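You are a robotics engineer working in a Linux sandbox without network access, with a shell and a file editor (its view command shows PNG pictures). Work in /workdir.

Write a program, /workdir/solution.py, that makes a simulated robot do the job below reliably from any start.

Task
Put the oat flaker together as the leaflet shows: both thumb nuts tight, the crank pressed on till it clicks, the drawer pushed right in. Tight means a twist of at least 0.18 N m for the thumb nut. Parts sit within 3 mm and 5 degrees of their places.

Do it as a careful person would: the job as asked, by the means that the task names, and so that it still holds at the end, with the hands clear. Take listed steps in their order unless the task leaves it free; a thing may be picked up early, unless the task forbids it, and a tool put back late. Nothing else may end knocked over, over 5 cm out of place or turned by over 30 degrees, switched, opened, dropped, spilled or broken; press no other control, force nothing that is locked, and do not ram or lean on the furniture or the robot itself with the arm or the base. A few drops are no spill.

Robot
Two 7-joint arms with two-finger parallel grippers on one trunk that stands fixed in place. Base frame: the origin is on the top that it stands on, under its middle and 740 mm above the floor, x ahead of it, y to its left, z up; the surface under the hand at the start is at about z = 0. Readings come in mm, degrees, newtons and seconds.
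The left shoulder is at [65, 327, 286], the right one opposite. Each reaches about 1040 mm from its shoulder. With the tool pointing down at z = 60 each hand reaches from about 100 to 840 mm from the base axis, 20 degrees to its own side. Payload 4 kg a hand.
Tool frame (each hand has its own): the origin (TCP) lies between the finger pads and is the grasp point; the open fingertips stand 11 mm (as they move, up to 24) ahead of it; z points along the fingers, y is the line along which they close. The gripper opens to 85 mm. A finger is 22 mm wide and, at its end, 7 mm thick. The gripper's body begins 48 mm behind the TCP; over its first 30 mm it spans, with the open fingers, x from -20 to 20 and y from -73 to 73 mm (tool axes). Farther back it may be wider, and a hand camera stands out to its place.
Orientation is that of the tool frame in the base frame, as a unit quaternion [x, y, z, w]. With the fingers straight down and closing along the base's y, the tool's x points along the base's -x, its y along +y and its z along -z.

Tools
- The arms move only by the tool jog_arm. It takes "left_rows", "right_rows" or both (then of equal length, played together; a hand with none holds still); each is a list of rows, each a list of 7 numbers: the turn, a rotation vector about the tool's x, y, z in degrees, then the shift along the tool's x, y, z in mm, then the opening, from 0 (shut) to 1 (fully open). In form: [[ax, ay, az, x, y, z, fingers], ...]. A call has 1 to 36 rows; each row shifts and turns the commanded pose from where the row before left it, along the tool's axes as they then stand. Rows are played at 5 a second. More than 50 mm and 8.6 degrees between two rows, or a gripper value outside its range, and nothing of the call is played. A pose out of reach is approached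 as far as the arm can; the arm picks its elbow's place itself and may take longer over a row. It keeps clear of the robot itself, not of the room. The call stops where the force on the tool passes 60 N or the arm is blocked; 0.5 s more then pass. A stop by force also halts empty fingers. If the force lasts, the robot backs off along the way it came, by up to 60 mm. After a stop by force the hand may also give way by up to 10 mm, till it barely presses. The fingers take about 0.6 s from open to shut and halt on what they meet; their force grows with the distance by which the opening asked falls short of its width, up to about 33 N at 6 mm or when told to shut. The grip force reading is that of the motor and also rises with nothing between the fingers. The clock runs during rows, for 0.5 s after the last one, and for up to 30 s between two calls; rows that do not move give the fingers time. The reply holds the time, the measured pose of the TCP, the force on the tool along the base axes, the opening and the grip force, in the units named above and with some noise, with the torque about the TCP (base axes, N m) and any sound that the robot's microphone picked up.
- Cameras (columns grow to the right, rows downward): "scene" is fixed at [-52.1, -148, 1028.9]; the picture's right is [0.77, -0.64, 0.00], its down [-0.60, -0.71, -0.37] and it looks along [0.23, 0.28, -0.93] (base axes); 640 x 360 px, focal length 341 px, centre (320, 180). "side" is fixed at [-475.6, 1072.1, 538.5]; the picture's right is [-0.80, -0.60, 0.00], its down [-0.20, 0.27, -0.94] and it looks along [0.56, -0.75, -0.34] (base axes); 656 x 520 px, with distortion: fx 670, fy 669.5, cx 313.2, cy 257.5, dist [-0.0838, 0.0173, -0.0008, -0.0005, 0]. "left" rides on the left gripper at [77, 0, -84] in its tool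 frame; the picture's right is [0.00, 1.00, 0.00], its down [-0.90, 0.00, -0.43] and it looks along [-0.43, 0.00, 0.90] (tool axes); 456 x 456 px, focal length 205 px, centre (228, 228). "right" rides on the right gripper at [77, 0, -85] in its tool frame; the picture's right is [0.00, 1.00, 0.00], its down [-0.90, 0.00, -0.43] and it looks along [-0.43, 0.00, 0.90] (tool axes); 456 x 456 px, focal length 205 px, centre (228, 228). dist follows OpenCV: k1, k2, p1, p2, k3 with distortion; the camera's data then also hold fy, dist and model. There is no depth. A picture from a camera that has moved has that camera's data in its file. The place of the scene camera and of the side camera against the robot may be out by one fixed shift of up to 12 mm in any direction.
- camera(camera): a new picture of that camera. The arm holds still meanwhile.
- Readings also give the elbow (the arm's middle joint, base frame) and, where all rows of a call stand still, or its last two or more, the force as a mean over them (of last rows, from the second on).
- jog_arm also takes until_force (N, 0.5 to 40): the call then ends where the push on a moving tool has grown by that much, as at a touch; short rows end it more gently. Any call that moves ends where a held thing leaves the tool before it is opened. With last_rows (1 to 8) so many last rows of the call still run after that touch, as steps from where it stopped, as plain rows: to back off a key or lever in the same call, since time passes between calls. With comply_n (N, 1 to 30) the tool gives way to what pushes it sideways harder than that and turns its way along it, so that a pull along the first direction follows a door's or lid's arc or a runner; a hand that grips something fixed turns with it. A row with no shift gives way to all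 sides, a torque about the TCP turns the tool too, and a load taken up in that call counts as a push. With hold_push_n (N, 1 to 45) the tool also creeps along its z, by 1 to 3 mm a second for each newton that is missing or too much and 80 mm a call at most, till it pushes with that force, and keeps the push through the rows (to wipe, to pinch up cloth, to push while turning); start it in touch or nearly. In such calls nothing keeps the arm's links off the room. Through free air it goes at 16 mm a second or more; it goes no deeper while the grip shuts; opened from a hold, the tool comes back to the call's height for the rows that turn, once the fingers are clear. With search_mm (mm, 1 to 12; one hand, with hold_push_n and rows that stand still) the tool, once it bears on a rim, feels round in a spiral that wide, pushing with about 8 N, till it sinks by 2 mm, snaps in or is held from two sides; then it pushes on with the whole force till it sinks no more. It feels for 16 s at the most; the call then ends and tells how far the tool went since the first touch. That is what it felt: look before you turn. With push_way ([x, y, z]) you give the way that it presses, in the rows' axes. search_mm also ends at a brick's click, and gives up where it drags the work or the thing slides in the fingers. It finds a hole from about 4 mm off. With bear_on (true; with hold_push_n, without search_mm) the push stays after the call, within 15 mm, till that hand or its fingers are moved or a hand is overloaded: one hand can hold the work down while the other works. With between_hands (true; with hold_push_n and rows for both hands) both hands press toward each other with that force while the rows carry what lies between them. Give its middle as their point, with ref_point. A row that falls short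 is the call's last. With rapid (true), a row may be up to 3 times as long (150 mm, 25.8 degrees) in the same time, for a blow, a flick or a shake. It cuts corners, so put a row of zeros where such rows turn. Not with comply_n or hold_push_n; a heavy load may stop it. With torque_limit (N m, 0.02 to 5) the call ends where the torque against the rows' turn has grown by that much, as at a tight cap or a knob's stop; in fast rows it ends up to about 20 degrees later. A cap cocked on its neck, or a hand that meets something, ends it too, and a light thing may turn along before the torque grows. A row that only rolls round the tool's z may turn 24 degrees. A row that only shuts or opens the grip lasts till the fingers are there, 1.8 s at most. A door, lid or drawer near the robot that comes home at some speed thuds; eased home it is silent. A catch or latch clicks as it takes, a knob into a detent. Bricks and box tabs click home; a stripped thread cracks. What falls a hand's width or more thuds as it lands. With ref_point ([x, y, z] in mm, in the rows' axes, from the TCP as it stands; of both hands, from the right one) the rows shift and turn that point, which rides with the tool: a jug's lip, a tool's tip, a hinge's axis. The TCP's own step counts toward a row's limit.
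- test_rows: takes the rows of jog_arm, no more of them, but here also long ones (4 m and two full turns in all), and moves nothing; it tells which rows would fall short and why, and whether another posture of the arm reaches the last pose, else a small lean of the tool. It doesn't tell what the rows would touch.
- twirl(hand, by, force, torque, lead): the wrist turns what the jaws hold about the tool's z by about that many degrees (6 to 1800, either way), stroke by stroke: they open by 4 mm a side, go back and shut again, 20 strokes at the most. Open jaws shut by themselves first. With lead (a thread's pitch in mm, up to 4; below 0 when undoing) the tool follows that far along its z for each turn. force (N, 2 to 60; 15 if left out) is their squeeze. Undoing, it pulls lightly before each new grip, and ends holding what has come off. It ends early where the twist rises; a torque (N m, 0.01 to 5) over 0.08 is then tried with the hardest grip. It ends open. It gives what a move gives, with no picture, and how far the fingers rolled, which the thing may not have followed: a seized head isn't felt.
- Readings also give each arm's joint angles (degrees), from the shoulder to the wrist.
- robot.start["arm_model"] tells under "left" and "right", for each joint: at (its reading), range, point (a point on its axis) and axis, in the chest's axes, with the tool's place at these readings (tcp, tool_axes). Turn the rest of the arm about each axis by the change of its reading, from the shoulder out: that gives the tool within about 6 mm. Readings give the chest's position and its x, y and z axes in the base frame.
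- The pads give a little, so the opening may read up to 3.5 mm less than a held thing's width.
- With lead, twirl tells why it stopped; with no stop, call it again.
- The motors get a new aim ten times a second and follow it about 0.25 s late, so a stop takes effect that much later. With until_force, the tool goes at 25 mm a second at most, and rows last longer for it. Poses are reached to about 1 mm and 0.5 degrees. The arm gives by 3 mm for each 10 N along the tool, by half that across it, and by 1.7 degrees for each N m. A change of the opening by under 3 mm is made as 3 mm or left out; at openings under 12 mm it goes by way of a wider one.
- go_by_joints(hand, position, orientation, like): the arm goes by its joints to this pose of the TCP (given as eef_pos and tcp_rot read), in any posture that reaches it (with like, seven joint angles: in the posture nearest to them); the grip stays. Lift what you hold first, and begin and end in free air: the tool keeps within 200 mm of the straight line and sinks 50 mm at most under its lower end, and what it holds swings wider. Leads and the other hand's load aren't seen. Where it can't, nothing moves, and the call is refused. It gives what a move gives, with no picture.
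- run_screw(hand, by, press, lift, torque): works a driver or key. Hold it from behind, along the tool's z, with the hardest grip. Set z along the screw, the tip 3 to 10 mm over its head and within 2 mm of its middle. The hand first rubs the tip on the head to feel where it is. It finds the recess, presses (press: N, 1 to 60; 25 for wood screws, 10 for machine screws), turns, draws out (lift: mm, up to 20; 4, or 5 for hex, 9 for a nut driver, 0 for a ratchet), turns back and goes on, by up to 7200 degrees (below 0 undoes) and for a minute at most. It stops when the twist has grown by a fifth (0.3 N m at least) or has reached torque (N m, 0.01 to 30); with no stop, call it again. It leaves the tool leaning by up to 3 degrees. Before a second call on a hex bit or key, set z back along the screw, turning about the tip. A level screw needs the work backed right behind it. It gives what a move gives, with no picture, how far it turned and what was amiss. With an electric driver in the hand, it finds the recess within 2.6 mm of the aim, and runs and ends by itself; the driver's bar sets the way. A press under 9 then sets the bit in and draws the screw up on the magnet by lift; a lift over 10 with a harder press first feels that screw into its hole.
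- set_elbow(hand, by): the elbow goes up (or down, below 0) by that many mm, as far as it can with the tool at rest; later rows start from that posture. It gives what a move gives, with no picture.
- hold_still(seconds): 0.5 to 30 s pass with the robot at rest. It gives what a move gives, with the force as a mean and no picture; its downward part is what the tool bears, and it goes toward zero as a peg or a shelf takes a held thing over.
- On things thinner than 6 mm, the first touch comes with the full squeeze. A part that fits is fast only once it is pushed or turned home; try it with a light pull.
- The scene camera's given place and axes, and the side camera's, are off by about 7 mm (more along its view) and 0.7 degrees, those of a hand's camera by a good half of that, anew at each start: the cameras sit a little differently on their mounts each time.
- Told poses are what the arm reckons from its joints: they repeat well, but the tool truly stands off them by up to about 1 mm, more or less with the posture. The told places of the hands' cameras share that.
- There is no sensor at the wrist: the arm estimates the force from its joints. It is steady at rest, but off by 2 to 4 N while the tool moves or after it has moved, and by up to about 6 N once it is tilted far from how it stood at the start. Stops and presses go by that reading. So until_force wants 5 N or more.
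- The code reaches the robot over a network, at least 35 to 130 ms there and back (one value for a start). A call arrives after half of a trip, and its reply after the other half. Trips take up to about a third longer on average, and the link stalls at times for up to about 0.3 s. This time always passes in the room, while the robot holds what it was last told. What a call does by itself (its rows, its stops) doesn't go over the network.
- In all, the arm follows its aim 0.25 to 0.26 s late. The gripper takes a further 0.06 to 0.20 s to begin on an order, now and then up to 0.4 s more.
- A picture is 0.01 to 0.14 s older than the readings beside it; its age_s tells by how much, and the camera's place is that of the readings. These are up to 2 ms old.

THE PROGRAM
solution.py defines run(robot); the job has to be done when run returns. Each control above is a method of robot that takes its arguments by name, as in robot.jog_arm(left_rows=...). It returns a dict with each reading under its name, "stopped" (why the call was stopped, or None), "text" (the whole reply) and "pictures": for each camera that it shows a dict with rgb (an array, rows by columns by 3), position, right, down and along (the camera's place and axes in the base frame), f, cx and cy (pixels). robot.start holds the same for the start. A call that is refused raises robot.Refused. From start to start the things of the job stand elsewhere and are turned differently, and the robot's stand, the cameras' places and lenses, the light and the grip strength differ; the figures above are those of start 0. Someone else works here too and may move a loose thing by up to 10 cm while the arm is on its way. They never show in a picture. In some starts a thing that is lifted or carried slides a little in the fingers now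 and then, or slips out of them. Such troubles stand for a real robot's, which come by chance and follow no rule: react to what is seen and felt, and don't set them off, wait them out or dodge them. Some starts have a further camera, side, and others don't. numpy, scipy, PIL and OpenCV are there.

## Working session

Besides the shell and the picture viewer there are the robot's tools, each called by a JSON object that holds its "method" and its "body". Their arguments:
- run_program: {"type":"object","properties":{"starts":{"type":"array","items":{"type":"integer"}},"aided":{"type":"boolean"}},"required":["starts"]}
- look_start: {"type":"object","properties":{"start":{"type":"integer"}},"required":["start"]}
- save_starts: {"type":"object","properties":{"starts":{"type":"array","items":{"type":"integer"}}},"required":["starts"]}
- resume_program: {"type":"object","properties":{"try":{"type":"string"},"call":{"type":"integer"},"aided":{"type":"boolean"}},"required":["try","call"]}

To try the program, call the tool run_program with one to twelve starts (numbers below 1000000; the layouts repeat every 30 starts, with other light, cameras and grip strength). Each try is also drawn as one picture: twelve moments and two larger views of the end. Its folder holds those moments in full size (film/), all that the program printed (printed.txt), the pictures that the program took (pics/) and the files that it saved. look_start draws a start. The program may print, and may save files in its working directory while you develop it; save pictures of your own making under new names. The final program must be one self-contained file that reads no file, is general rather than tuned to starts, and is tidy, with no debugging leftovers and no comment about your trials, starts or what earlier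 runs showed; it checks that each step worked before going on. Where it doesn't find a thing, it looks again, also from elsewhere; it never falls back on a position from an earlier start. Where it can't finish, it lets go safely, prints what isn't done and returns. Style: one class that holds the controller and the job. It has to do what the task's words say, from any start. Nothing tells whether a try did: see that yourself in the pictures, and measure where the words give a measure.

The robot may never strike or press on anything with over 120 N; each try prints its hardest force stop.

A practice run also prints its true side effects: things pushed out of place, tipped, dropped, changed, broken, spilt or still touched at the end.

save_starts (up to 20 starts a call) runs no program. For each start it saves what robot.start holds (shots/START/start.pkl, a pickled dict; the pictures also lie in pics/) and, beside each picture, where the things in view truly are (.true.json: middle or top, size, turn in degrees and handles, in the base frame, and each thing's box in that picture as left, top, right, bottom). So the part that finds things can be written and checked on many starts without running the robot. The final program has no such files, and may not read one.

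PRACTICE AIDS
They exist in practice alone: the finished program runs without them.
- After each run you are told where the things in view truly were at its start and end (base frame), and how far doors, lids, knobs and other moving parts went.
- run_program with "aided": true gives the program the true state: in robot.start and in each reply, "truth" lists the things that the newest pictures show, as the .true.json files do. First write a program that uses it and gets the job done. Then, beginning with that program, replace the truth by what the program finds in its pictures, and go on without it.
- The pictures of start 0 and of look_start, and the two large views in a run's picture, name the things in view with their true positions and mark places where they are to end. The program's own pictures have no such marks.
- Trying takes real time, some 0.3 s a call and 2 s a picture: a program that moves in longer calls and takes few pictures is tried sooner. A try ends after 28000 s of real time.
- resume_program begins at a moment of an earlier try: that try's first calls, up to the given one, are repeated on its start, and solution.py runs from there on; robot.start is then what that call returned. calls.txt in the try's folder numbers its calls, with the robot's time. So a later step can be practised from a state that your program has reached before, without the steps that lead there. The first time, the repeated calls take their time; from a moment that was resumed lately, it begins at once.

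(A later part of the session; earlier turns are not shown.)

{"method": "run_program", "body": {"starts": [230,231,232,233,234,235,236,237,238,239]}}

```text
start 230: the program ran to its end; ended at 1283 s after 532 calls; force stops 0; side effects: none; picture: runs/044_start230/film.png
truly, at the start (base frame, mm): oat flaker frame middle [247.0, 284.0, 78.0], turned -73.0 degrees; short roller middle [276.0, 566.0, 28.0], turned 5.0 degrees; long roller middle [218.0, 546.0, 28.0], turned 5.0 degrees; bearing block middle [106.0, 482.0, 15.0], turned -171.0 degrees; bearing block middle [315.0, 458.0, 23.0], turned 32.0 degrees; roller cover middle [156.0, 545.0, 21.0], turned -85.0 degrees; oat hopper middle [7.0, -123.0, 39.0], turned -157.0 degrees; oat drawer middle [205.0, -173.0, 31.0], turned -175.0 degrees; thumb nut middle [190.0, -64.0, 17.0], turned -85.0 degrees; thumb nut middle [250.0, -59.0, 17.0], turned -85.0 degrees; flaker crank middle [305.0, -168.0, 19.0], turned -91.0 degrees; hopper board middle [256.0, -134.0, 9.0], turned -85.0 degrees; roller board middle [221.0, 516.0, 16.0], turned -85.0 degrees; dish cloth middle [18.0, 1017.0, 162.0], its own corners [[-65.0, 1079.0, 161.0], [-64.0, 1076.0, 163.0], [87.0, 1089.0, 162.0], [86.0, 1090.0, 161.0]], 52% lying open
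truly, at the end (base frame, mm): oat flaker frame middle [252.0, 278.0, 78.0], turned -55.0 degrees; short roller middle [283.0, 301.0, 100.0], turned 35.0 degrees; long roller middle [261.0, 268.0, 100.0], turned -145.0 degrees; bearing block middle [293.0, 255.0, 119.0], turned 124.0 degrees; bearing block middle [245.0, 325.0, 119.0], turned 125.0 degrees; roller cover middle [269.0, 289.0, 137.0], turned 125.0 degrees; oat hopper middle [268.0, 289.0, 171.0], turned -152.0 degrees; oat drawer middle [258.0, 283.0, 37.0], turned -55.0 degrees; thumb nut middle [245.0, 324.0, 148.0], turned -158.0 degrees; thumb nut middle [292.0, 255.0, 148.0], turned -40.0 degrees; flaker crank middle [304.0, 200.0, 70.0], turned 35.0 degrees; oat flaker leaflet middle [483.0, 468.0, 133.0], turned -76.0 degrees; roller board middle [220.0, 516.0, 16.0], turned -85.0 degrees
Setback with the left nut: the left nut is not where it was
The oat flaker is assembled.

start 231: the program ran to its end; ended at 1176 s after 462 calls; force stops 0; side effects: none; picture: runs/044_start231/film.png
truly, at the start (base frame, mm): oat flaker frame middle [265.0, 190.0, 78.0], turned -75.0 degrees; short roller middle [293.0, 476.0, 28.0], turned 7.0 degrees; long roller middle [235.0, 455.0, 28.0], turned 7.0 degrees; bearing block middle [202.0, 341.0, 23.0], turned -83.0 degrees; bearing block middle [369.0, 526.0, 15.0], turned 175.0 degrees; roller cover middle [174.0, 452.0, 21.0], turned -83.0 degrees; oat hopper middle [242.0, 18.0, 39.0], turned -92.0 degrees; oat drawer middle [217.0, -268.0, 31.0], turned -176.0 degrees; thumb nut middle [205.0, -158.0, 17.0], turned -86.0 degrees; thumb nut middle [265.0, -154.0, 17.0], turned -86.0 degrees; flaker crank middle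 [318.0, -264.0, 19.0], turned -92.0 degrees; oat flaker leaflet middle [536.0, 376.0, 133.0], turned -84.0 degrees; roller board middle [240.0, 424.0, 16.0], turned -83.0 degrees; hopper board middle [270.0, -229.0, 9.0], turned -86.0 degrees
truly, at the end (base frame, mm): oat flaker frame middle [265.0, 190.0, 78.0], turned -75.0 degrees; short roller middle [303.0, 199.0, 100.0], turned 15.0 degrees; long roller middle [270.0, 178.0, 100.0], turned -165.0 degrees; bearing block middle [295.0, 154.0, 119.0], turned -76.0 degrees; bearing block middle [274.0, 235.0, 119.0], turned 105.0 degrees; roller cover middle [285.0, 194.0, 137.0], turned 104.0 degrees; oat hopper middle [285.0, 195.0, 171.0], turned -77.0 degrees; oat drawer middle [272.0, 192.0, 37.0], turned -76.0 degrees; thumb nut middle [274.0, 236.0, 148.0], turned 5.0 degrees; thumb nut middle [295.0, 154.0, 148.0], turned -24.0 degrees; flaker crank middle [289.0, 99.0, 70.0], turned 15.0 degrees; roller board middle [239.0, 424.0, 16.0], turned -83.0 degrees
truly, parts that move: arepa press lid turns from 0 (shut) to 110 (open) degrees: 110 at the start, 110 to 110 on the way, 110 at the end
The oat flaker is assembled.

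start 232: the program ran to its end; ended at 1220 s after 532 calls; force stops 0; side effects: none; picture: runs/044_start232/film.png
truly, at the start (base frame, mm): oat flaker frame middle [260.0, 81.0, 78.0], turned -72.0 degrees; short roller middle [319.0, 355.0, 28.0], turned 1.0 degrees; long roller middle [260.0, 340.0, 28.0], turned 1.0 degrees; bearing block middle [215.0, 230.0, 23.0], turned -89.0 degrees; bearing block middle [374.0, 222.0, 19.0], turned -94.0 degrees; roller cover middle [198.0, 343.0, 21.0], turned -89.0 degrees; oat hopper middle [489.0, -50.0, 39.0], turned 72.0 degrees; oat drawer middle [198.0, -377.0, 31.0], turned -179.0 degrees; thumb nut middle [191.0, -267.0, 17.0], turned -89.0 degrees; thumb nut middle [251.0, -266.0, 17.0], turned -89.0 degrees; flaker crank middle [299.0, -378.0, 19.0], turned -94.0 degrees; oat flaker leaflet middle [546.0, 245.0, 133.0], turned -86.0 degrees; roller board middle [261.0, 309.0, 16.0], turned -89.0 degrees; hopper board middle [252.0, -341.0, 9.0], turned -89.0 degrees
truly, at the end (base frame, mm): oat flaker frame middle [277.0, 79.0, 78.0], turned -62.0 degrees; short roller middle [311.0, 96.0, 100.0], turned 28.0 degrees; long roller middle [284.0, 69.0, 100.0], turned -152.0 degrees; bearing block middle [275.0, 126.0, 119.0], turned -62.0 degrees; bearing block middle [314.0, 52.0, 119.0], turned -63.0 degrees; roller cover middle [295.0, 89.0, 137.0], turned -62.0 degrees; oat hopper middle [295.0, 88.0, 171.0], turned 103.0 degrees; oat drawer middle [283.0, 83.0, 37.0], turned -62.0 degrees; thumb nut middle [314.0, 52.0, 148.0], turned -103.0 degrees; thumb nut middle [275.0, 126.0, 148.0], turned -136.0 degrees; flaker crank middle [321.0, -3.0, 70.0], turned 28.0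 degrees; arepa press middle [332.0, 855.0, 180.0], turned -89.0 degrees; dish cloth middle [92.0, 823.0, 162.0], its own corners [[14.0, 891.0, 161.0], [15.0, 887.0, 163.0], [166.0, 890.0, 162.0], [165.0, 891.0, 161.0]], 52% lying open
truly, parts that move: arepa press lid turns from 0 (shut) to 110 (open) degrees: 110 at the start, 110 to 110 on the way, 110 at the end
The oat flaker is assembled.

start 233: the program ran to its end; ended at 1223 s after 496 calls; force stops 0; side effects: none; picture: runs/044_start233/film.png
truly, at the start (base frame, mm): oat flaker frame middle [252.0, 59.0, 78.0], turned -98.0 degrees; short roller middle [303.0, 334.0, 28.0], turned 5.0 degrees; long roller middle [245.0, 315.0, 28.0], turned 5.0 degrees; bearing block middle [207.0, 203.0, 23.0], turned -85.0 degrees; bearing block middle [382.0, 39.0, 15.0], turned -170.0 degrees; roller cover middle [183.0, 314.0, 21.0], turned -85.0 degrees; oat hopper middle [508.0, -162.0, 39.0], turned -158.0 degrees; oat drawer middle [230.0, -404.0, 31.0], turned -175.0 degrees; thumb nut middle [216.0, -295.0, 17.0], turned -85.0 degrees; thumb nut middle [275.0, -290.0, 17.0], turned -85.0 degrees; flaker crank middle [331.0, -399.0, 19.0], turned -91.0 degrees; oat flaker leaflet middle [538.0, 221.0, 133.0], turned -87.0 degrees; hopper board middle [282.0, -365.0, 9.0], turned -85.0 degrees; roller board middle [248.0, 285.0, 16.0], turned -85.0 degrees
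truly, at the end (base frame, mm): oat flaker frame middle [252.0, 59.0, 78.0], turned -98.0 degrees; short roller middle [289.0, 53.0, 100.0], turned -8.0 degrees; long roller middle [252.0, 46.0, 100.0], turned 172.0 degrees; bearing block middle [278.0, 98.0, 119.0], turned -98.0 degrees; bearing block middle [266.0, 15.0, 119.0], turned -98.0 degrees; roller cover middle [272.0, 57.0, 137.0], turned -98.0 degrees; oat hopper middle [271.0, 57.0, 171.0], turned -101.0 degrees; oat drawer middle [259.0, 57.0, 37.0], turned -98.0 degrees; thumb nut middle [266.0, 15.0, 148.0], turned -109.0 degrees; thumb nut middle [277.0, 98.0, 148.0], turned -114.0 degrees; flaker crank middle [239.0, -34.0, 70.0], turned -8.0 degrees; arepa press middle [284.0, 835.0, 180.0], turned -85.0 degrees
truly, parts that move: arepa press lid turns from 0 (shut) to 110 (open) degrees: 110 at the start, 110 to 110 on the way, 110 at the end
Setback with the right block: the right block is not where it was
The oat flaker is assembled.

start 234: the program ran to its end; ended at 1297 s after 528 calls; force stops 0; side effects: none; picture: runs/044_start234/film.png
truly, at the start (base frame, mm): oat flaker frame middle [368.0, 112.0, 78.0], turned -100.0 degrees; short roller middle [405.0, 374.0, 28.0], turned -4.0 degrees; long roller middle [344.0, 364.0, 28.0], turned -4.0 degrees; bearing block middle [290.0, 259.0, 23.0], turned -94.0 degrees; bearing block middle [453.0, 317.0, 15.0], turned -177.0 degrees; roller cover middle [283.0, 372.0, 21.0], turned -94.0 degrees; oat hopper middle [339.0, -36.0, 39.0], turned -17.0 degrees; oat drawer middle [217.0, -341.0, 31.0], turned 178.0 degrees; thumb nut middle [216.0, -231.0, 17.0], turned -92.0 degrees; thumb nut middle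 [276.0, -233.0, 17.0], turned -92.0 degrees; flaker crank middle [318.0, -348.0, 19.0], turned -98.0 degrees; oat flaker leaflet middle [610.0, 200.0, 133.0], turned -93.0 degrees; roller board middle [343.0, 333.0, 16.0], turned -94.0 degrees; hopper board middle [273.0, -308.0, 9.0], turned -92.0 degrees
truly, at the end (base frame, mm): oat flaker frame middle [370.0, 114.0, 78.0], turned -99.0 degrees; short roller middle [408.0, 110.0, 100.0], turned -9.0 degrees; long roller middle [370.0, 101.0, 100.0], turned 171.0 degrees; bearing block middle [384.0, 70.0, 119.0], turned -99.0 degrees; bearing block middle [397.0, 153.0, 119.0], turned 81.0 degrees; roller cover middle [390.0, 111.0, 137.0], turned -99.0 degrees; oat hopper middle [390.0, 112.0, 171.0], turned 7.0 degrees; oat drawer middle [377.0, 112.0, 37.0], turned -99.0 degrees; thumb nut middle [383.0, 70.0, 148.0], turned -27.0 degrees; thumb nut middle [397.0, 153.0, 148.0], turned 0.0 degrees; flaker crank middle [357.0, 22.0, 70.0], turned -9.0 degrees; arepa press middle [462.0, 871.0, 180.0], turned -94.0 degrees
Setback with the hopper: the hopper slipped out of the fingers
The oat flaker is assembled.

start 235: the program ran to its end; ended at 1140 s after 469 calls; force stops 0; side effects: none; picture: runs/044_start235/film.png
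truly, at the start (base frame, mm): oat flaker frame middle [305.0, 201.0, 78.0], turned -79.0 degrees; short roller middle [311.0, 459.0, 28.0], turned 1.0 degrees; long roller middle [251.0, 443.0, 28.0], turned 1.0 degrees; bearing block middle [375.0, 452.0, 15.0], turned 22.0 degrees; bearing block middle [335.0, 347.0, 23.0], turned 109.0 degrees; roller cover middle [190.0, 446.0, 21.0], turned -89.0 degrees; oat hopper middle [242.0, 11.0, 39.0], turned -104.0 degrees; oat drawer middle [191.0, -261.0, 31.0], turned -176.0 degrees; thumb nut middle [178.0, -152.0, 17.0], turned -86.0 degrees; thumb nut middle [238.0, -148.0, 17.0], turned -86.0 degrees; flaker crank middle [292.0, -257.0, 19.0], turned -92.0 degrees; oat flaker leaflet middle [535.0, 284.0, 133.0], turned -91.0 degrees; roller board middle [253.0, 413.0, 16.0], turned -89.0 degrees; hopper board middle [243.0, -222.0, 9.0], turned -86.0 degrees
truly, at the end (base frame, mm): oat flaker frame middle [306.0, 202.0, 78.0], turned -79.0 degrees; short roller middle [343.0, 209.0, 100.0], turned 11.0 degrees; long roller middle [310.0, 190.0, 100.0], turned -169.0 degrees; bearing block middle [333.0, 165.0, 119.0], turned -79.0 degrees; bearing block middle [317.0, 247.0, 119.0], turned 101.0 degrees; roller cover middle [325.0, 205.0, 137.0], turned 101.0 degrees; oat hopper middle [325.0, 205.0, 171.0], turned -93.0 degrees; oat drawer middle [313.0, 202.0, 37.0], turned -79.0 degrees; thumb nut middle [333.0, 165.0, 148.0], turned -95.0 degrees; thumb nut middle [317.0, 247.0, 148.0], turned -155.0 degrees; flaker crank middle [323.0, 110.0, 70.0], turned 11.0 degrees; roller board middle [252.0, 413.0, 16.0], turned -89.0 degrees
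truly, parts that move: arepa press lid turns from 0 (shut) to 110 (open) degrees: 110 at the start, 110 to 110 on the way, 110 at the end
The oat flaker is assembled.

start 236: the program ran to its end; ended at 1574 s after 632 calls; force stops 0; side effects: none; picture: runs/044_start236/film.png
truly, at the start (base frame, mm): oat flaker frame middle [313.0, 161.0, 78.0], turned -102.0 degrees; short roller middle [350.0, 444.0, 28.0], turned 3.0 degrees; long roller middle [290.0, 426.0, 28.0], turned 3.0 degrees; bearing block middle [250.0, 316.0, 23.0], turned -87.0 degrees; bearing block middle [453.0, 192.0, 15.0], turned 168.0 degrees; roller cover middle [229.0, 428.0, 21.0], turned -87.0 degrees; oat hopper middle [498.0, -36.0, 39.0], turned -14.0 degrees; oat drawer middle [286.0, -301.0, 31.0], turned -176.0 degrees; thumb nut middle [273.0, -191.0, 17.0], turned -86.0 degrees; thumb nut middle [333.0, -187.0, 17.0], turned -86.0 degrees; flaker crank middle [387.0, -296.0, 19.0], turned -91.0 degrees; oat flaker leaflet middle [595.0, 330.0, 133.0], turned -87.0 degrees; hopper board middle [338.0, -262.0, 9.0], turned -86.0 degrees; roller board middle [293.0, 396.0, 16.0], turned -87.0 degrees
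truly, at the end (base frame, mm): oat flaker frame middle [314.0, 161.0, 78.0], turned -101.0 degrees; short roller middle [352.0, 155.0, 100.0], turned -11.0 degrees; long roller middle [313.0, 148.0, 100.0], turned 169.0 degrees; bearing block middle [342.0, 199.0, 119.0], turned -100.0 degrees; bearing block middle [325.0, 117.0, 119.0], turned 79.0 degrees; roller cover middle [333.0, 158.0, 137.0], turned -101.0 degrees; oat hopper middle [334.0, 157.0, 171.0], turned 32.0 degrees; oat drawer middle [321.0, 160.0, 37.0], turned -101.0 degrees; thumb nut middle [341.0, 199.0, 148.0], turned -141.0 degrees; thumb nut middle [325.0, 116.0, 148.0], turned -13.0 degrees; flaker crank middle [297.0, 69.0, 70.0], turned -11.0 degrees; dish cloth middle [116.0, 892.0, 162.0], its own corners [[34.0, 956.0, 161.0], [35.0, 952.0, 163.0], [186.0, 963.0, 162.0], [185.0, 964.0, 161.0]], 52% lying open; roller board middle [293.0, 396.0, 16.0], turned -87.0 degrees; arepa press middle [354.0, 937.0, 180.0], turned -86.0 degrees; arepa press lid middle [523.0, 950.0, 330.0], turned to 110.0 degrees (shut 0.0, open 110.0)
truly, parts that move: arepa press lid turns from 0 (shut) to 110 (open) degrees: 110 at the start, 110 to 110 on the way, 110 at the end
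Setback with the cover: the cover slipped out of the fingers
Setback with the left nut: the left nut slipped out of the fingers
Setback with the crank: the hopper seems to have left its seat
The oat flaker is assembled.

start 237: the program ran to its end; ended at 1864 s after 621 calls; force stops 1, the hardest at 61 N; side effects: none; picture: runs/044_start237/film.png
truly, at the start (base frame, mm): oat flaker frame middle [228.0, 260.0, 78.0], turned -110.0 degrees; short roller middle [260.0, 540.0, 28.0], turned -7.0 degrees; long roller middle [199.0, 533.0, 28.0], turned -7.0 degrees; bearing block middle [194.0, 95.0, 15.0], turned 115.0 degrees; bearing block middle [284.0, 406.0, 23.0], turned 175.0 degrees; roller cover middle [139.0, 545.0, 21.0], turned -97.0 degrees; oat hopper middle [272.0, 10.0, 39.0], turned 7.0 degrees; oat drawer middle [89.0, -179.0, 31.0], turned 174.0 degrees; thumb nut middle [96.0, -69.0, 17.0], turned -96.0 degrees; thumb nut middle [155.0, -76.0, 17.0], turned -96.0 degrees; flaker crank middle [189.0, -193.0, 19.0], turned -102.0 degrees; oat flaker leaflet middle [478.0, 336.0, 133.0], turned -91.0 degrees; hopper board middle [147.0, -150.0, 9.0], turned -96.0 degrees; roller board middle [196.0, 503.0, 16.0], turned -97.0 degrees
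truly, at the end (base frame, mm): oat flaker frame middle [228.0, 260.0, 78.0], turned -110.0 degrees; short roller middle [264.0, 246.0, 100.0], turned -20.0 degrees; long roller middle [225.0, 247.0, 100.0], turned -20.0 degrees; bearing block middle [232.0, 213.0, 119.0], turned 70.0 degrees; bearing block middle [261.0, 292.0, 119.0], turned 70.0 degrees; roller cover middle [247.0, 253.0, 137.0], turned -110.0 degrees; oat hopper middle [246.0, 253.0, 171.0], turned 25.0 degrees; oat drawer middle [89.0, -179.0, 31.0], turned 174.0 degrees; thumb nut middle [232.0, 214.0, 148.0], turned -102.0 degrees; thumb nut middle [261.0, 293.0, 148.0], turned 174.0 degrees; flaker crank middle [189.0, -193.0, 19.0], turned -101.0 degrees; roller board middle [196.0, 503.0, 16.0], turned -97.0 degrees; oat flaker leaflet middle [478.0, 336.0, 133.0], turned -91.0 degrees
Setback with the long roller: the right hand met something
Setback with the long roller: stopped in row 22 (right hand): the force on the tool passed its limit at 61 N (the readings are from after the stop); the commanded pose is now the measured one
Setback with the long roller: the right hand fell short of a pose
Setback with the long roller: the right hand fell short of a pose
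Setback with the crank: there is no way to take hold of the crank
Setback with the crank: there is no way to take hold of the crank
Setback with the crank: there is no way to take hold of the crank
Setback with the crank: there is no way to take hold of the crank
Setback with the crank: there is no way to take hold of the crank
Setback with the crank: there is no way to take hold of the crank
Setback with the crank: there is no way to take hold of the crank
Setback with the crank: there is no way to take hold of the crank
Setback with the crank: there is no way to take hold of the crank
Setback with the crank: there is no way to take hold of the crank
Setback with the crank: there is no way to take hold of the crank
Setback with the crank: there is no way to take hold of the crank
Setback with the crank: there is no way to take hold of the crank
Setback with the crank: there is no way to take hold of the crank
Setback with the crank: there is no way to take hold of the crank
Stopped: the crank could not be fitted. Not done: crank, drawer.

start 238: the program ran to its end; ended at 1203 s after 508 calls; force stops 0; side effects: none; picture: runs/044_start238/film.png
truly, at the start (base frame, mm): oat flaker frame middle [312.0, 65.0, 78.0], turned -103.0 degrees; short roller middle [393.0, 341.0, 28.0], turned -5.0 degrees; long roller middle [332.0, 332.0, 28.0], turned -5.0 degrees; bearing block middle [276.0, 227.0, 23.0], turned -95.0 degrees; bearing block middle [370.0, 219.0, 23.0], turned -95.0 degrees; roller cover middle [271.0, 341.0, 21.0], turned -95.0 degrees; oat hopper middle [456.0, -103.0, 39.0], turned 104.0 degrees; oat drawer middle [237.0, -397.0, 31.0], turned -180.0 degrees; thumb nut middle [231.0, -287.0, 17.0], turned -90.0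 degrees; thumb nut middle [291.0, -286.0, 17.0], turned -90.0 degrees; flaker crank middle [338.0, -399.0, 19.0], turned -95.0 degrees; oat flaker leaflet middle [606.0, 210.0, 133.0], turned -94.0 degrees; hopper board middle [291.0, -361.0, 9.0], turned -90.0 degrees; roller board middle [330.0, 301.0, 16.0], turned -95.0 degrees
truly, at the end (base frame, mm): oat flaker frame middle [313.0, 67.0, 78.0], turned -103.0 degrees; short roller middle [350.0, 59.0, 100.0], turned -13.0 degrees; long roller middle [311.0, 54.0, 100.0], turned 167.0 degrees; bearing block middle [341.0, 104.0, 119.0], turned -103.0 degrees; bearing block middle [323.0, 22.0, 119.0], turned -103.0 degrees; roller cover middle [333.0, 62.0, 137.0], turned -103.0 degrees; oat hopper middle [332.0, 62.0, 171.0], turned 122.0 degrees; oat drawer middle [320.0, 66.0, 37.0], turned -103.0 degrees; thumb nut middle [323.0, 22.0, 148.0], turned -114.0 degrees; thumb nut middle [341.0, 104.0, 148.0], turned 1.0 degrees; flaker crank middle [293.0, -24.0, 70.0], turned -13.0 degrees; dish cloth middle [200.0, 817.0, 162.0], its own corners [[125.0, 889.0, 161.0], [126.0, 885.0, 163.0], [277.0, 880.0, 162.0], [276.0, 881.0, 161.0]], 52% lying open; arepa press middle [441.0, 836.0, 180.0], turned -92.0 degrees
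truly, parts that move: arepa press lid turns from 0 (shut) to 110 (open) degrees: 110 at the start, 110 to 110 on the way, 110 at the end
Setback with the drawer: the drawer is not where it was
The oat flaker is assembled.

start 239: the program ran to its end; ended at 2713 s after 1269 calls; force stops 0; side effects: flaker drawer on the floor; picture: runs/044_start239/film.png
truly, at the start (base frame, mm): oat flaker frame middle [304.0, 133.0, 78.0], turned -95.0 degrees; short roller middle [353.0, 408.0, 28.0], turned 0.0 degrees; long roller middle [293.0, 395.0, 28.0], turned 0.0 degrees; bearing block middle [246.0, 286.0, 23.0], turned -90.0 degrees; bearing block middle [328.0, 295.0, 23.0], turned 110.0 degrees; roller cover middle [232.0, 399.0, 21.0], turned -90.0 degrees; oat hopper middle [520.0, -47.0, 39.0], turned 177.0 degrees; oat drawer middle [257.0, -329.0, 31.0], turned -179.0 degrees; thumb nut middle [250.0, -219.0, 17.0], turned -89.0 degrees; thumb nut middle [310.0, -218.0, 17.0], turned -89.0 degrees; flaker crank middle [358.0, -330.0, 19.0], turned -95.0 degrees; oat flaker leaflet middle [568.0, 225.0, 133.0], turned -91.0 degrees; roller board middle [293.0, 364.0, 16.0], turned -90.0 degrees; hopper board middle [311.0, -293.0, 9.0], turned -89.0 degrees
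truly, at the end (base frame, mm): oat flaker frame middle [306.0, 136.0, 78.0], turned -94.0 degrees; short roller middle [344.0, 133.0, 100.0], turned -5.0 degrees; long roller middle [306.0, 122.0, 100.0], turned 176.0 degrees; bearing block middle [322.0, 92.0, 119.0], turned -94.0 degrees; bearing block middle [328.0, 176.0, 119.0], turned 86.0 degrees; roller cover middle [326.0, 134.0, 137.0], turned -95.0 degrees; oat hopper middle [325.0, 134.0, 171.0], turned -126.0 degrees; oat drawer middle [771.0, -726.0, -712.0], turned -24.0 degrees; thumb nut middle [322.0, 92.0, 148.0], turned -139.0 degrees; thumb nut middle [329.0, 176.0, 148.0], turned -112.0 degrees; flaker crank middle [298.0, 42.0, 70.0], turned -4.0 degrees; roller board middle [293.0, 364.0, 16.0], turned -90.0 degrees
Setback with the crank: the crank is not where it was
Setback with the drawer: the drawer slipped out of the fingers
Setback with the drawer: the drawer is nowhere to be seen
Setback with the drawer: the drawer is nowhere to be seen
Setback with the drawer: the drawer is nowhere to be seen
Setback with the drawer: the drawer is nowhere to be seen
Setback with the drawer: the drawer is nowhere to be seen
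Setback with the drawer: the drawer is nowhere to be seen
Setback with the drawer: the drawer is nowhere to be seen
Setback with the drawer: the drawer is nowhere to be seen
Setback with the drawer: the drawer is nowhere to be seen
Setback with the drawer: the drawer is nowhere to be seen
Setback with the drawer: the drawer is nowhere to be seen
Setback with the drawer: the drawer is nowhere to be seen
Setback with the drawer: the drawer is nowhere to be seen
Setback with the drawer: the drawer is nowhere to be seen
Stopped: the drawer could not be fitted. Not done: drawer.
```

```bash
cd /workdir && ls runs | tail -20 && wc -l src/*.py
```

```text
off.py = offline job on saved layouts; t4.py N.. prints plan per seat. Crank is pinched by its handle (plate pinch collides with cover). Regrasp needed: drawer 1,20,22,23,27,28; long roller 27; block 13.
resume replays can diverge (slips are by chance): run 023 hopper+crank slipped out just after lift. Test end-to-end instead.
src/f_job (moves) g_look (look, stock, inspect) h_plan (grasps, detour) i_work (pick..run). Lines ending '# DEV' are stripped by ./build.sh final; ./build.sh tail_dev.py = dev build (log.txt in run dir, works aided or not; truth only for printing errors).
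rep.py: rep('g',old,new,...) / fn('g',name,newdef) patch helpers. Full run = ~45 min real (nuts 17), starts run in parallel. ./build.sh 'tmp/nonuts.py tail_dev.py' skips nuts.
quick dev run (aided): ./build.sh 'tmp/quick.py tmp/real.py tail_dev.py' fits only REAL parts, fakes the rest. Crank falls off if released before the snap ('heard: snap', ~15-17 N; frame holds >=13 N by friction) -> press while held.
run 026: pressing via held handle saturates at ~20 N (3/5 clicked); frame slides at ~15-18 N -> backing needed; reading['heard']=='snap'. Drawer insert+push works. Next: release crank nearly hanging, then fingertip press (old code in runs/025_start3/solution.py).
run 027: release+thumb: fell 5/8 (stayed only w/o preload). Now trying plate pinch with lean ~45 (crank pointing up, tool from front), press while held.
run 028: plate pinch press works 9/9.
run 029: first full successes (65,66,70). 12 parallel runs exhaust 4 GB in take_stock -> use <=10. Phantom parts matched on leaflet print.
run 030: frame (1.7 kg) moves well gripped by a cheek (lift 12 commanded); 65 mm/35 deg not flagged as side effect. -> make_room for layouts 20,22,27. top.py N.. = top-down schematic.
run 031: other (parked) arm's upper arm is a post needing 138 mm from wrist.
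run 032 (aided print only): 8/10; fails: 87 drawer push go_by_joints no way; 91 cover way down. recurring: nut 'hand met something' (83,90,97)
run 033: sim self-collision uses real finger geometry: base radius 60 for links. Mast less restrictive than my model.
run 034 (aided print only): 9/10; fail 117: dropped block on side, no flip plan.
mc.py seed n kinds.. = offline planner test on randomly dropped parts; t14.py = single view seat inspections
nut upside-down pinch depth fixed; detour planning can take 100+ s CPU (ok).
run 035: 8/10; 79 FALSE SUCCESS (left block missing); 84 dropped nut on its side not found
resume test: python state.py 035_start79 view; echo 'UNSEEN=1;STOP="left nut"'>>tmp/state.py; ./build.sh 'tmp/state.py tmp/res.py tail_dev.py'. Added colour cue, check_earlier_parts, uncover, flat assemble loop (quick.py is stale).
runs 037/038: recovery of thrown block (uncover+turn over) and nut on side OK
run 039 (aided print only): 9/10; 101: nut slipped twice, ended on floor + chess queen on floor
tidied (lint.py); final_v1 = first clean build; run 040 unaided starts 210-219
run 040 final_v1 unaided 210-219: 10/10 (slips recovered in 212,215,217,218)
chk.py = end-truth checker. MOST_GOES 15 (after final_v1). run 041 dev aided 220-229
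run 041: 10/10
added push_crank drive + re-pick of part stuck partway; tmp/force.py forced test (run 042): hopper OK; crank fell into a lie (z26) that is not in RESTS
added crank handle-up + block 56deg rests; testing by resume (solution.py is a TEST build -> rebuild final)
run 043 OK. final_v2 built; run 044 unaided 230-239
041_start222
041_start223
041_start224
041_start225
041_start226
041_start227
041_start228
041_start229
042_start221
043_start221
044_start230
044_start231
044_start232
044_start233
044_start234
044_start235
044_start236
044_start237
044_start238
044_start239
   220 src/a_geo.py
   304 src/b_parts.py
   201 src/c_vis.py
   162 src/d_find.py
   300 src/f_job.py
   281 src/g_look.py
   147 src/h_plan.py
   382 src/i_work.py
  1997 total
```

```bash
cd /workdir && cat src/h_plan.py
```

```text
    # ------------------------------------------------------------ choosing a grasp

    def in_frame(self, T):
        return self.things["frame"].pose @ T

    def way(self, seat):
        return self.things["frame"].pose[:3, :3] @ seat.way

    def misgivings(self, hand, T):
        """A cost for trying a tool pose that has failed before."""
        return sum(3.0 for h, failed in self.failed_poses if h == hand and max(apart(failed, T)) < 12)

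    def plan(self, name, goals, way_in, most_lean, seat=None):
        """The best hand and grasp for bringing a part to one of the goals (pose, cost), or None.

        way_in holds the shifts from a goal that the hand passes; seat is given if the goals lie on one.
        """
        thing = self.things[name]
        room, hands = (seat.room, seat.hands) if seat else (0.8, HANDS)
        pairs = []
        for grasp in grasps(thing.kind, thing.pose, seat is not None):
            grasp.relative = inv(thing.pose) @ grasp.tool
            for goal, cost in goals:
                tool = goal @ grasp.relative
                lean = angle_between(tool[:3, 2], -Z)
                if lean <= most_lean:
                    pairs.append((cost + grasp.cost + (lean / 30) ** 2, grasp, goal, tool))
        known, best = {}, Rec(cost=np.inf)

        def effort(hand, T):
            key = hand, (T[:3] * (9, 9, 9, 0.2)).round().astype(int).tobytes()
            if key not in known:
                known[key] = self.posture(hand, T)
            return known[key]

        for base_cost, grasp, goal, tool in sorted(pairs, key=lambda pair: pair[0]):
            if base_cost > best.cost:
                break
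            if grasp.opening is not None and base_cost + grasp.squeeze >= best.cost:
                continue
            passed = [shifted(tool, by) for by in way_in]
            stops = grasp.tool, shifted(grasp.tool, 110 * Z), passed[0], passed[-1]
            for hand in hands:
                if not all(effort(hand, T) for T in stops):
                    continue
                take, put = effort(hand, stops[0]), effort(hand, stops[2])
                across = max(0, -self.arms[hand].side * grasp.tool[1, 3]) / 120
                cost = base_cost + take.cost + put.cost + across + abs(take.joints - put.joints).max() / 150
                cost += self.misgivings(hand, grasp.tool)
                if cost > best.cost:
                    continue
                if grasp.opening is None:
                    grasp.opening, grasp.squeeze = self.approach(name, grasp)
                if cost + grasp.squeeze < best.cost and self.hand_room(passed, grasp.width + 5, (name,)) > room:
                    best = Rec(cost=cost + grasp.squeeze, hand=hand, grasp=grasp, goal=goal)
        return best if np.isfinite(best.cost) else None

    def approach(self, name, grasp):
        """The widest useful opening with which the hand gets down to a grasp, and a cost for a tight squeeze."""
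        closed = self.hand_room([grasp.tool], grasp.width, (name,))
        descent = [shifted(grasp.tool, d * Z) for d in (0, 15, 35)]
        for spare, least, cost in SQUEEZES:
            opening = min(grasp.width + spare, FULL_OPENING)
            if closed > least - 0.7 and self.hand_room(descent, opening) > least:
                return opening, cost
        return 0, np.inf

    def plan_fitting(self, seat):
        goals = [(self.in_frame(seat.pose @ S), cost) for S, cost in variants(seat.kind)]
        way_in = [-d * self.way(seat) for d in np.linspace(seat.short, seat.depth + 20, 4)]
        return self.plan(seat.name, goals, way_in, 46, seat)

    def free_spots(self, name):
        """Bare places on the table, between the known things, where a part can be set down."""
        def distance(points, spot):
            return -cv2.pointPolygonTest(cv2.convexHull(points[:, :2].astype(np.float32)), tuple(spot[:2]), True)

        outlines = [corners(t.kind, t.pose) for t in self.others(name)]
        places = np.array([t.pose[:2, 3] for t in self.others()] + [arm.shoulder[:2] for arm in self.arms.values()])
        spots, scores = grid(range(200, 520, 20), range(-460, 461, 20), [0]), []
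        for spot in spots:
            spare = min(distance(c, spot) - min(c[:, 2].max(), 120) / 4 for c in outlines) - radius(KINDS[name])
            usable = spare > 10 and (places.min(0) < spot[:2]).all() and (spot[:2] < places.max(0) - 20).all()
            scores.append(min(spare, 70) / 30 - np.linalg.norm(spot - (340, 0, 0)) / 100 if usable else -np.inf)
        return peaks(spots, np.array(scores), 3, 90)

    def plan_set_down(self, name, lie, spots, onward=None):
        """The best way to set a part down so that it lies in a given way on one of the spots, or None.

        onward, if given, plans the part's next move, which must be possible from there.
        """
        thing, goals = self.things[name], []
        start = thing.pose
        falls = (0,) if lie is lie_of(thing) else (0, 4, 9)
        for spot, yaw in itertools.product(spots, range(0, 360, 30)):
            thing.pose = resting(thing.kind, lie, spot, yaw)
            if yaw < lie.period or lie.period > 1:
                after = onward(spot) if onward else Rec(cost=0)
            goals += [(shifted(thing.pose, fall * Z), after.cost + fall / 2) for fall in falls if after]
        thing.pose = start
        return self.plan(name, goals, [d * Z for d in (0, 15, 50)], 61)

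    def plan_detour(self, seat):
        """The best way to set a part down, turned over if need be, so that it can be taken again more handily."""
        def better(lie):
            return next((other for other in RESTS[seat.kind] if other.rank == lie.rank - 1), lie)

        def onward(spot):
            return self.plan_set_down(seat.name, better(lie), [spot]) if lie.rank else self.plan_fitting(seat)

        spots, now = self.free_spots(seat.name), lie_of(self.things[seat.name])
        for lie in [better(now), now][:1 + (now.rank > 0)]:
            option = self.plan_set_down(seat.name, lie, spots, onward)
            if option:
                return option
        return None

    def drawer_effort(self, T):
        """How awkward it would be to put the drawer in and push it home with the frame at T."""
        things, seat, efforts = self.things, SEATS[-1], [np.inf]
        self.things = {s.name: Rec(kind=s.kind, pose=T @ s.pose) for s in SEATS[:-1]}
        self.things["frame"] = Rec(kind="frame", pose=T)
        for grasp in grasps(seat.kind, T @ seat.pose):
            tools = [shifted(grasp.tool, -d * self.way(seat)) for d in (seat.short, seat.depth + 20)]
            if abs(grasp.lean) <= 10 and self.hand_room(tools, grasp.width + 5) > seat.room:
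                plans = [[self.posture(hand, tool) for tool in tools] for hand in HANDS]
                efforts += [max(plan.cost for plan in both) for both in plans if all(both)]
        effort = max(min(efforts), self.plan_drawer_push(seat.short)[0]) if len(efforts) > 1 else np.inf
        self.things = things
        return effort

    def plan_frame_shift(self):
        """The least move of the frame that gets the drawer's way clear of the robot, or None."""
        def spare(T, thing):
            return clearance(SHAPES[thing.kind].body, place(inv(thing.pose) @ T, SHAPES["rough frame"].points)).min()

        start = self.things["frame"].pose
        steps = grid(range(-75, 76, 15), range(-75, 76, 15), [0], [0], [0], range(-27, 28, 9))
        for step in sorted(steps, key=lambda step: np.linalg.norm(step * (1, 1, 1, 1, 1, 1.2))):
            goal = nudged(start, step)
            crowds = any(spare(goal, t) < min(spare(start, t) - 1, 15) for t in self.others("frame"))
            handy = not crowds and self.drawer_effort(goal) < 2.5
            option = handy and self.plan("frame", [(goal, 0)], [0 * Z, FRAME_LIFT * Z], 21)
            if option:
                return option
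        return None
```

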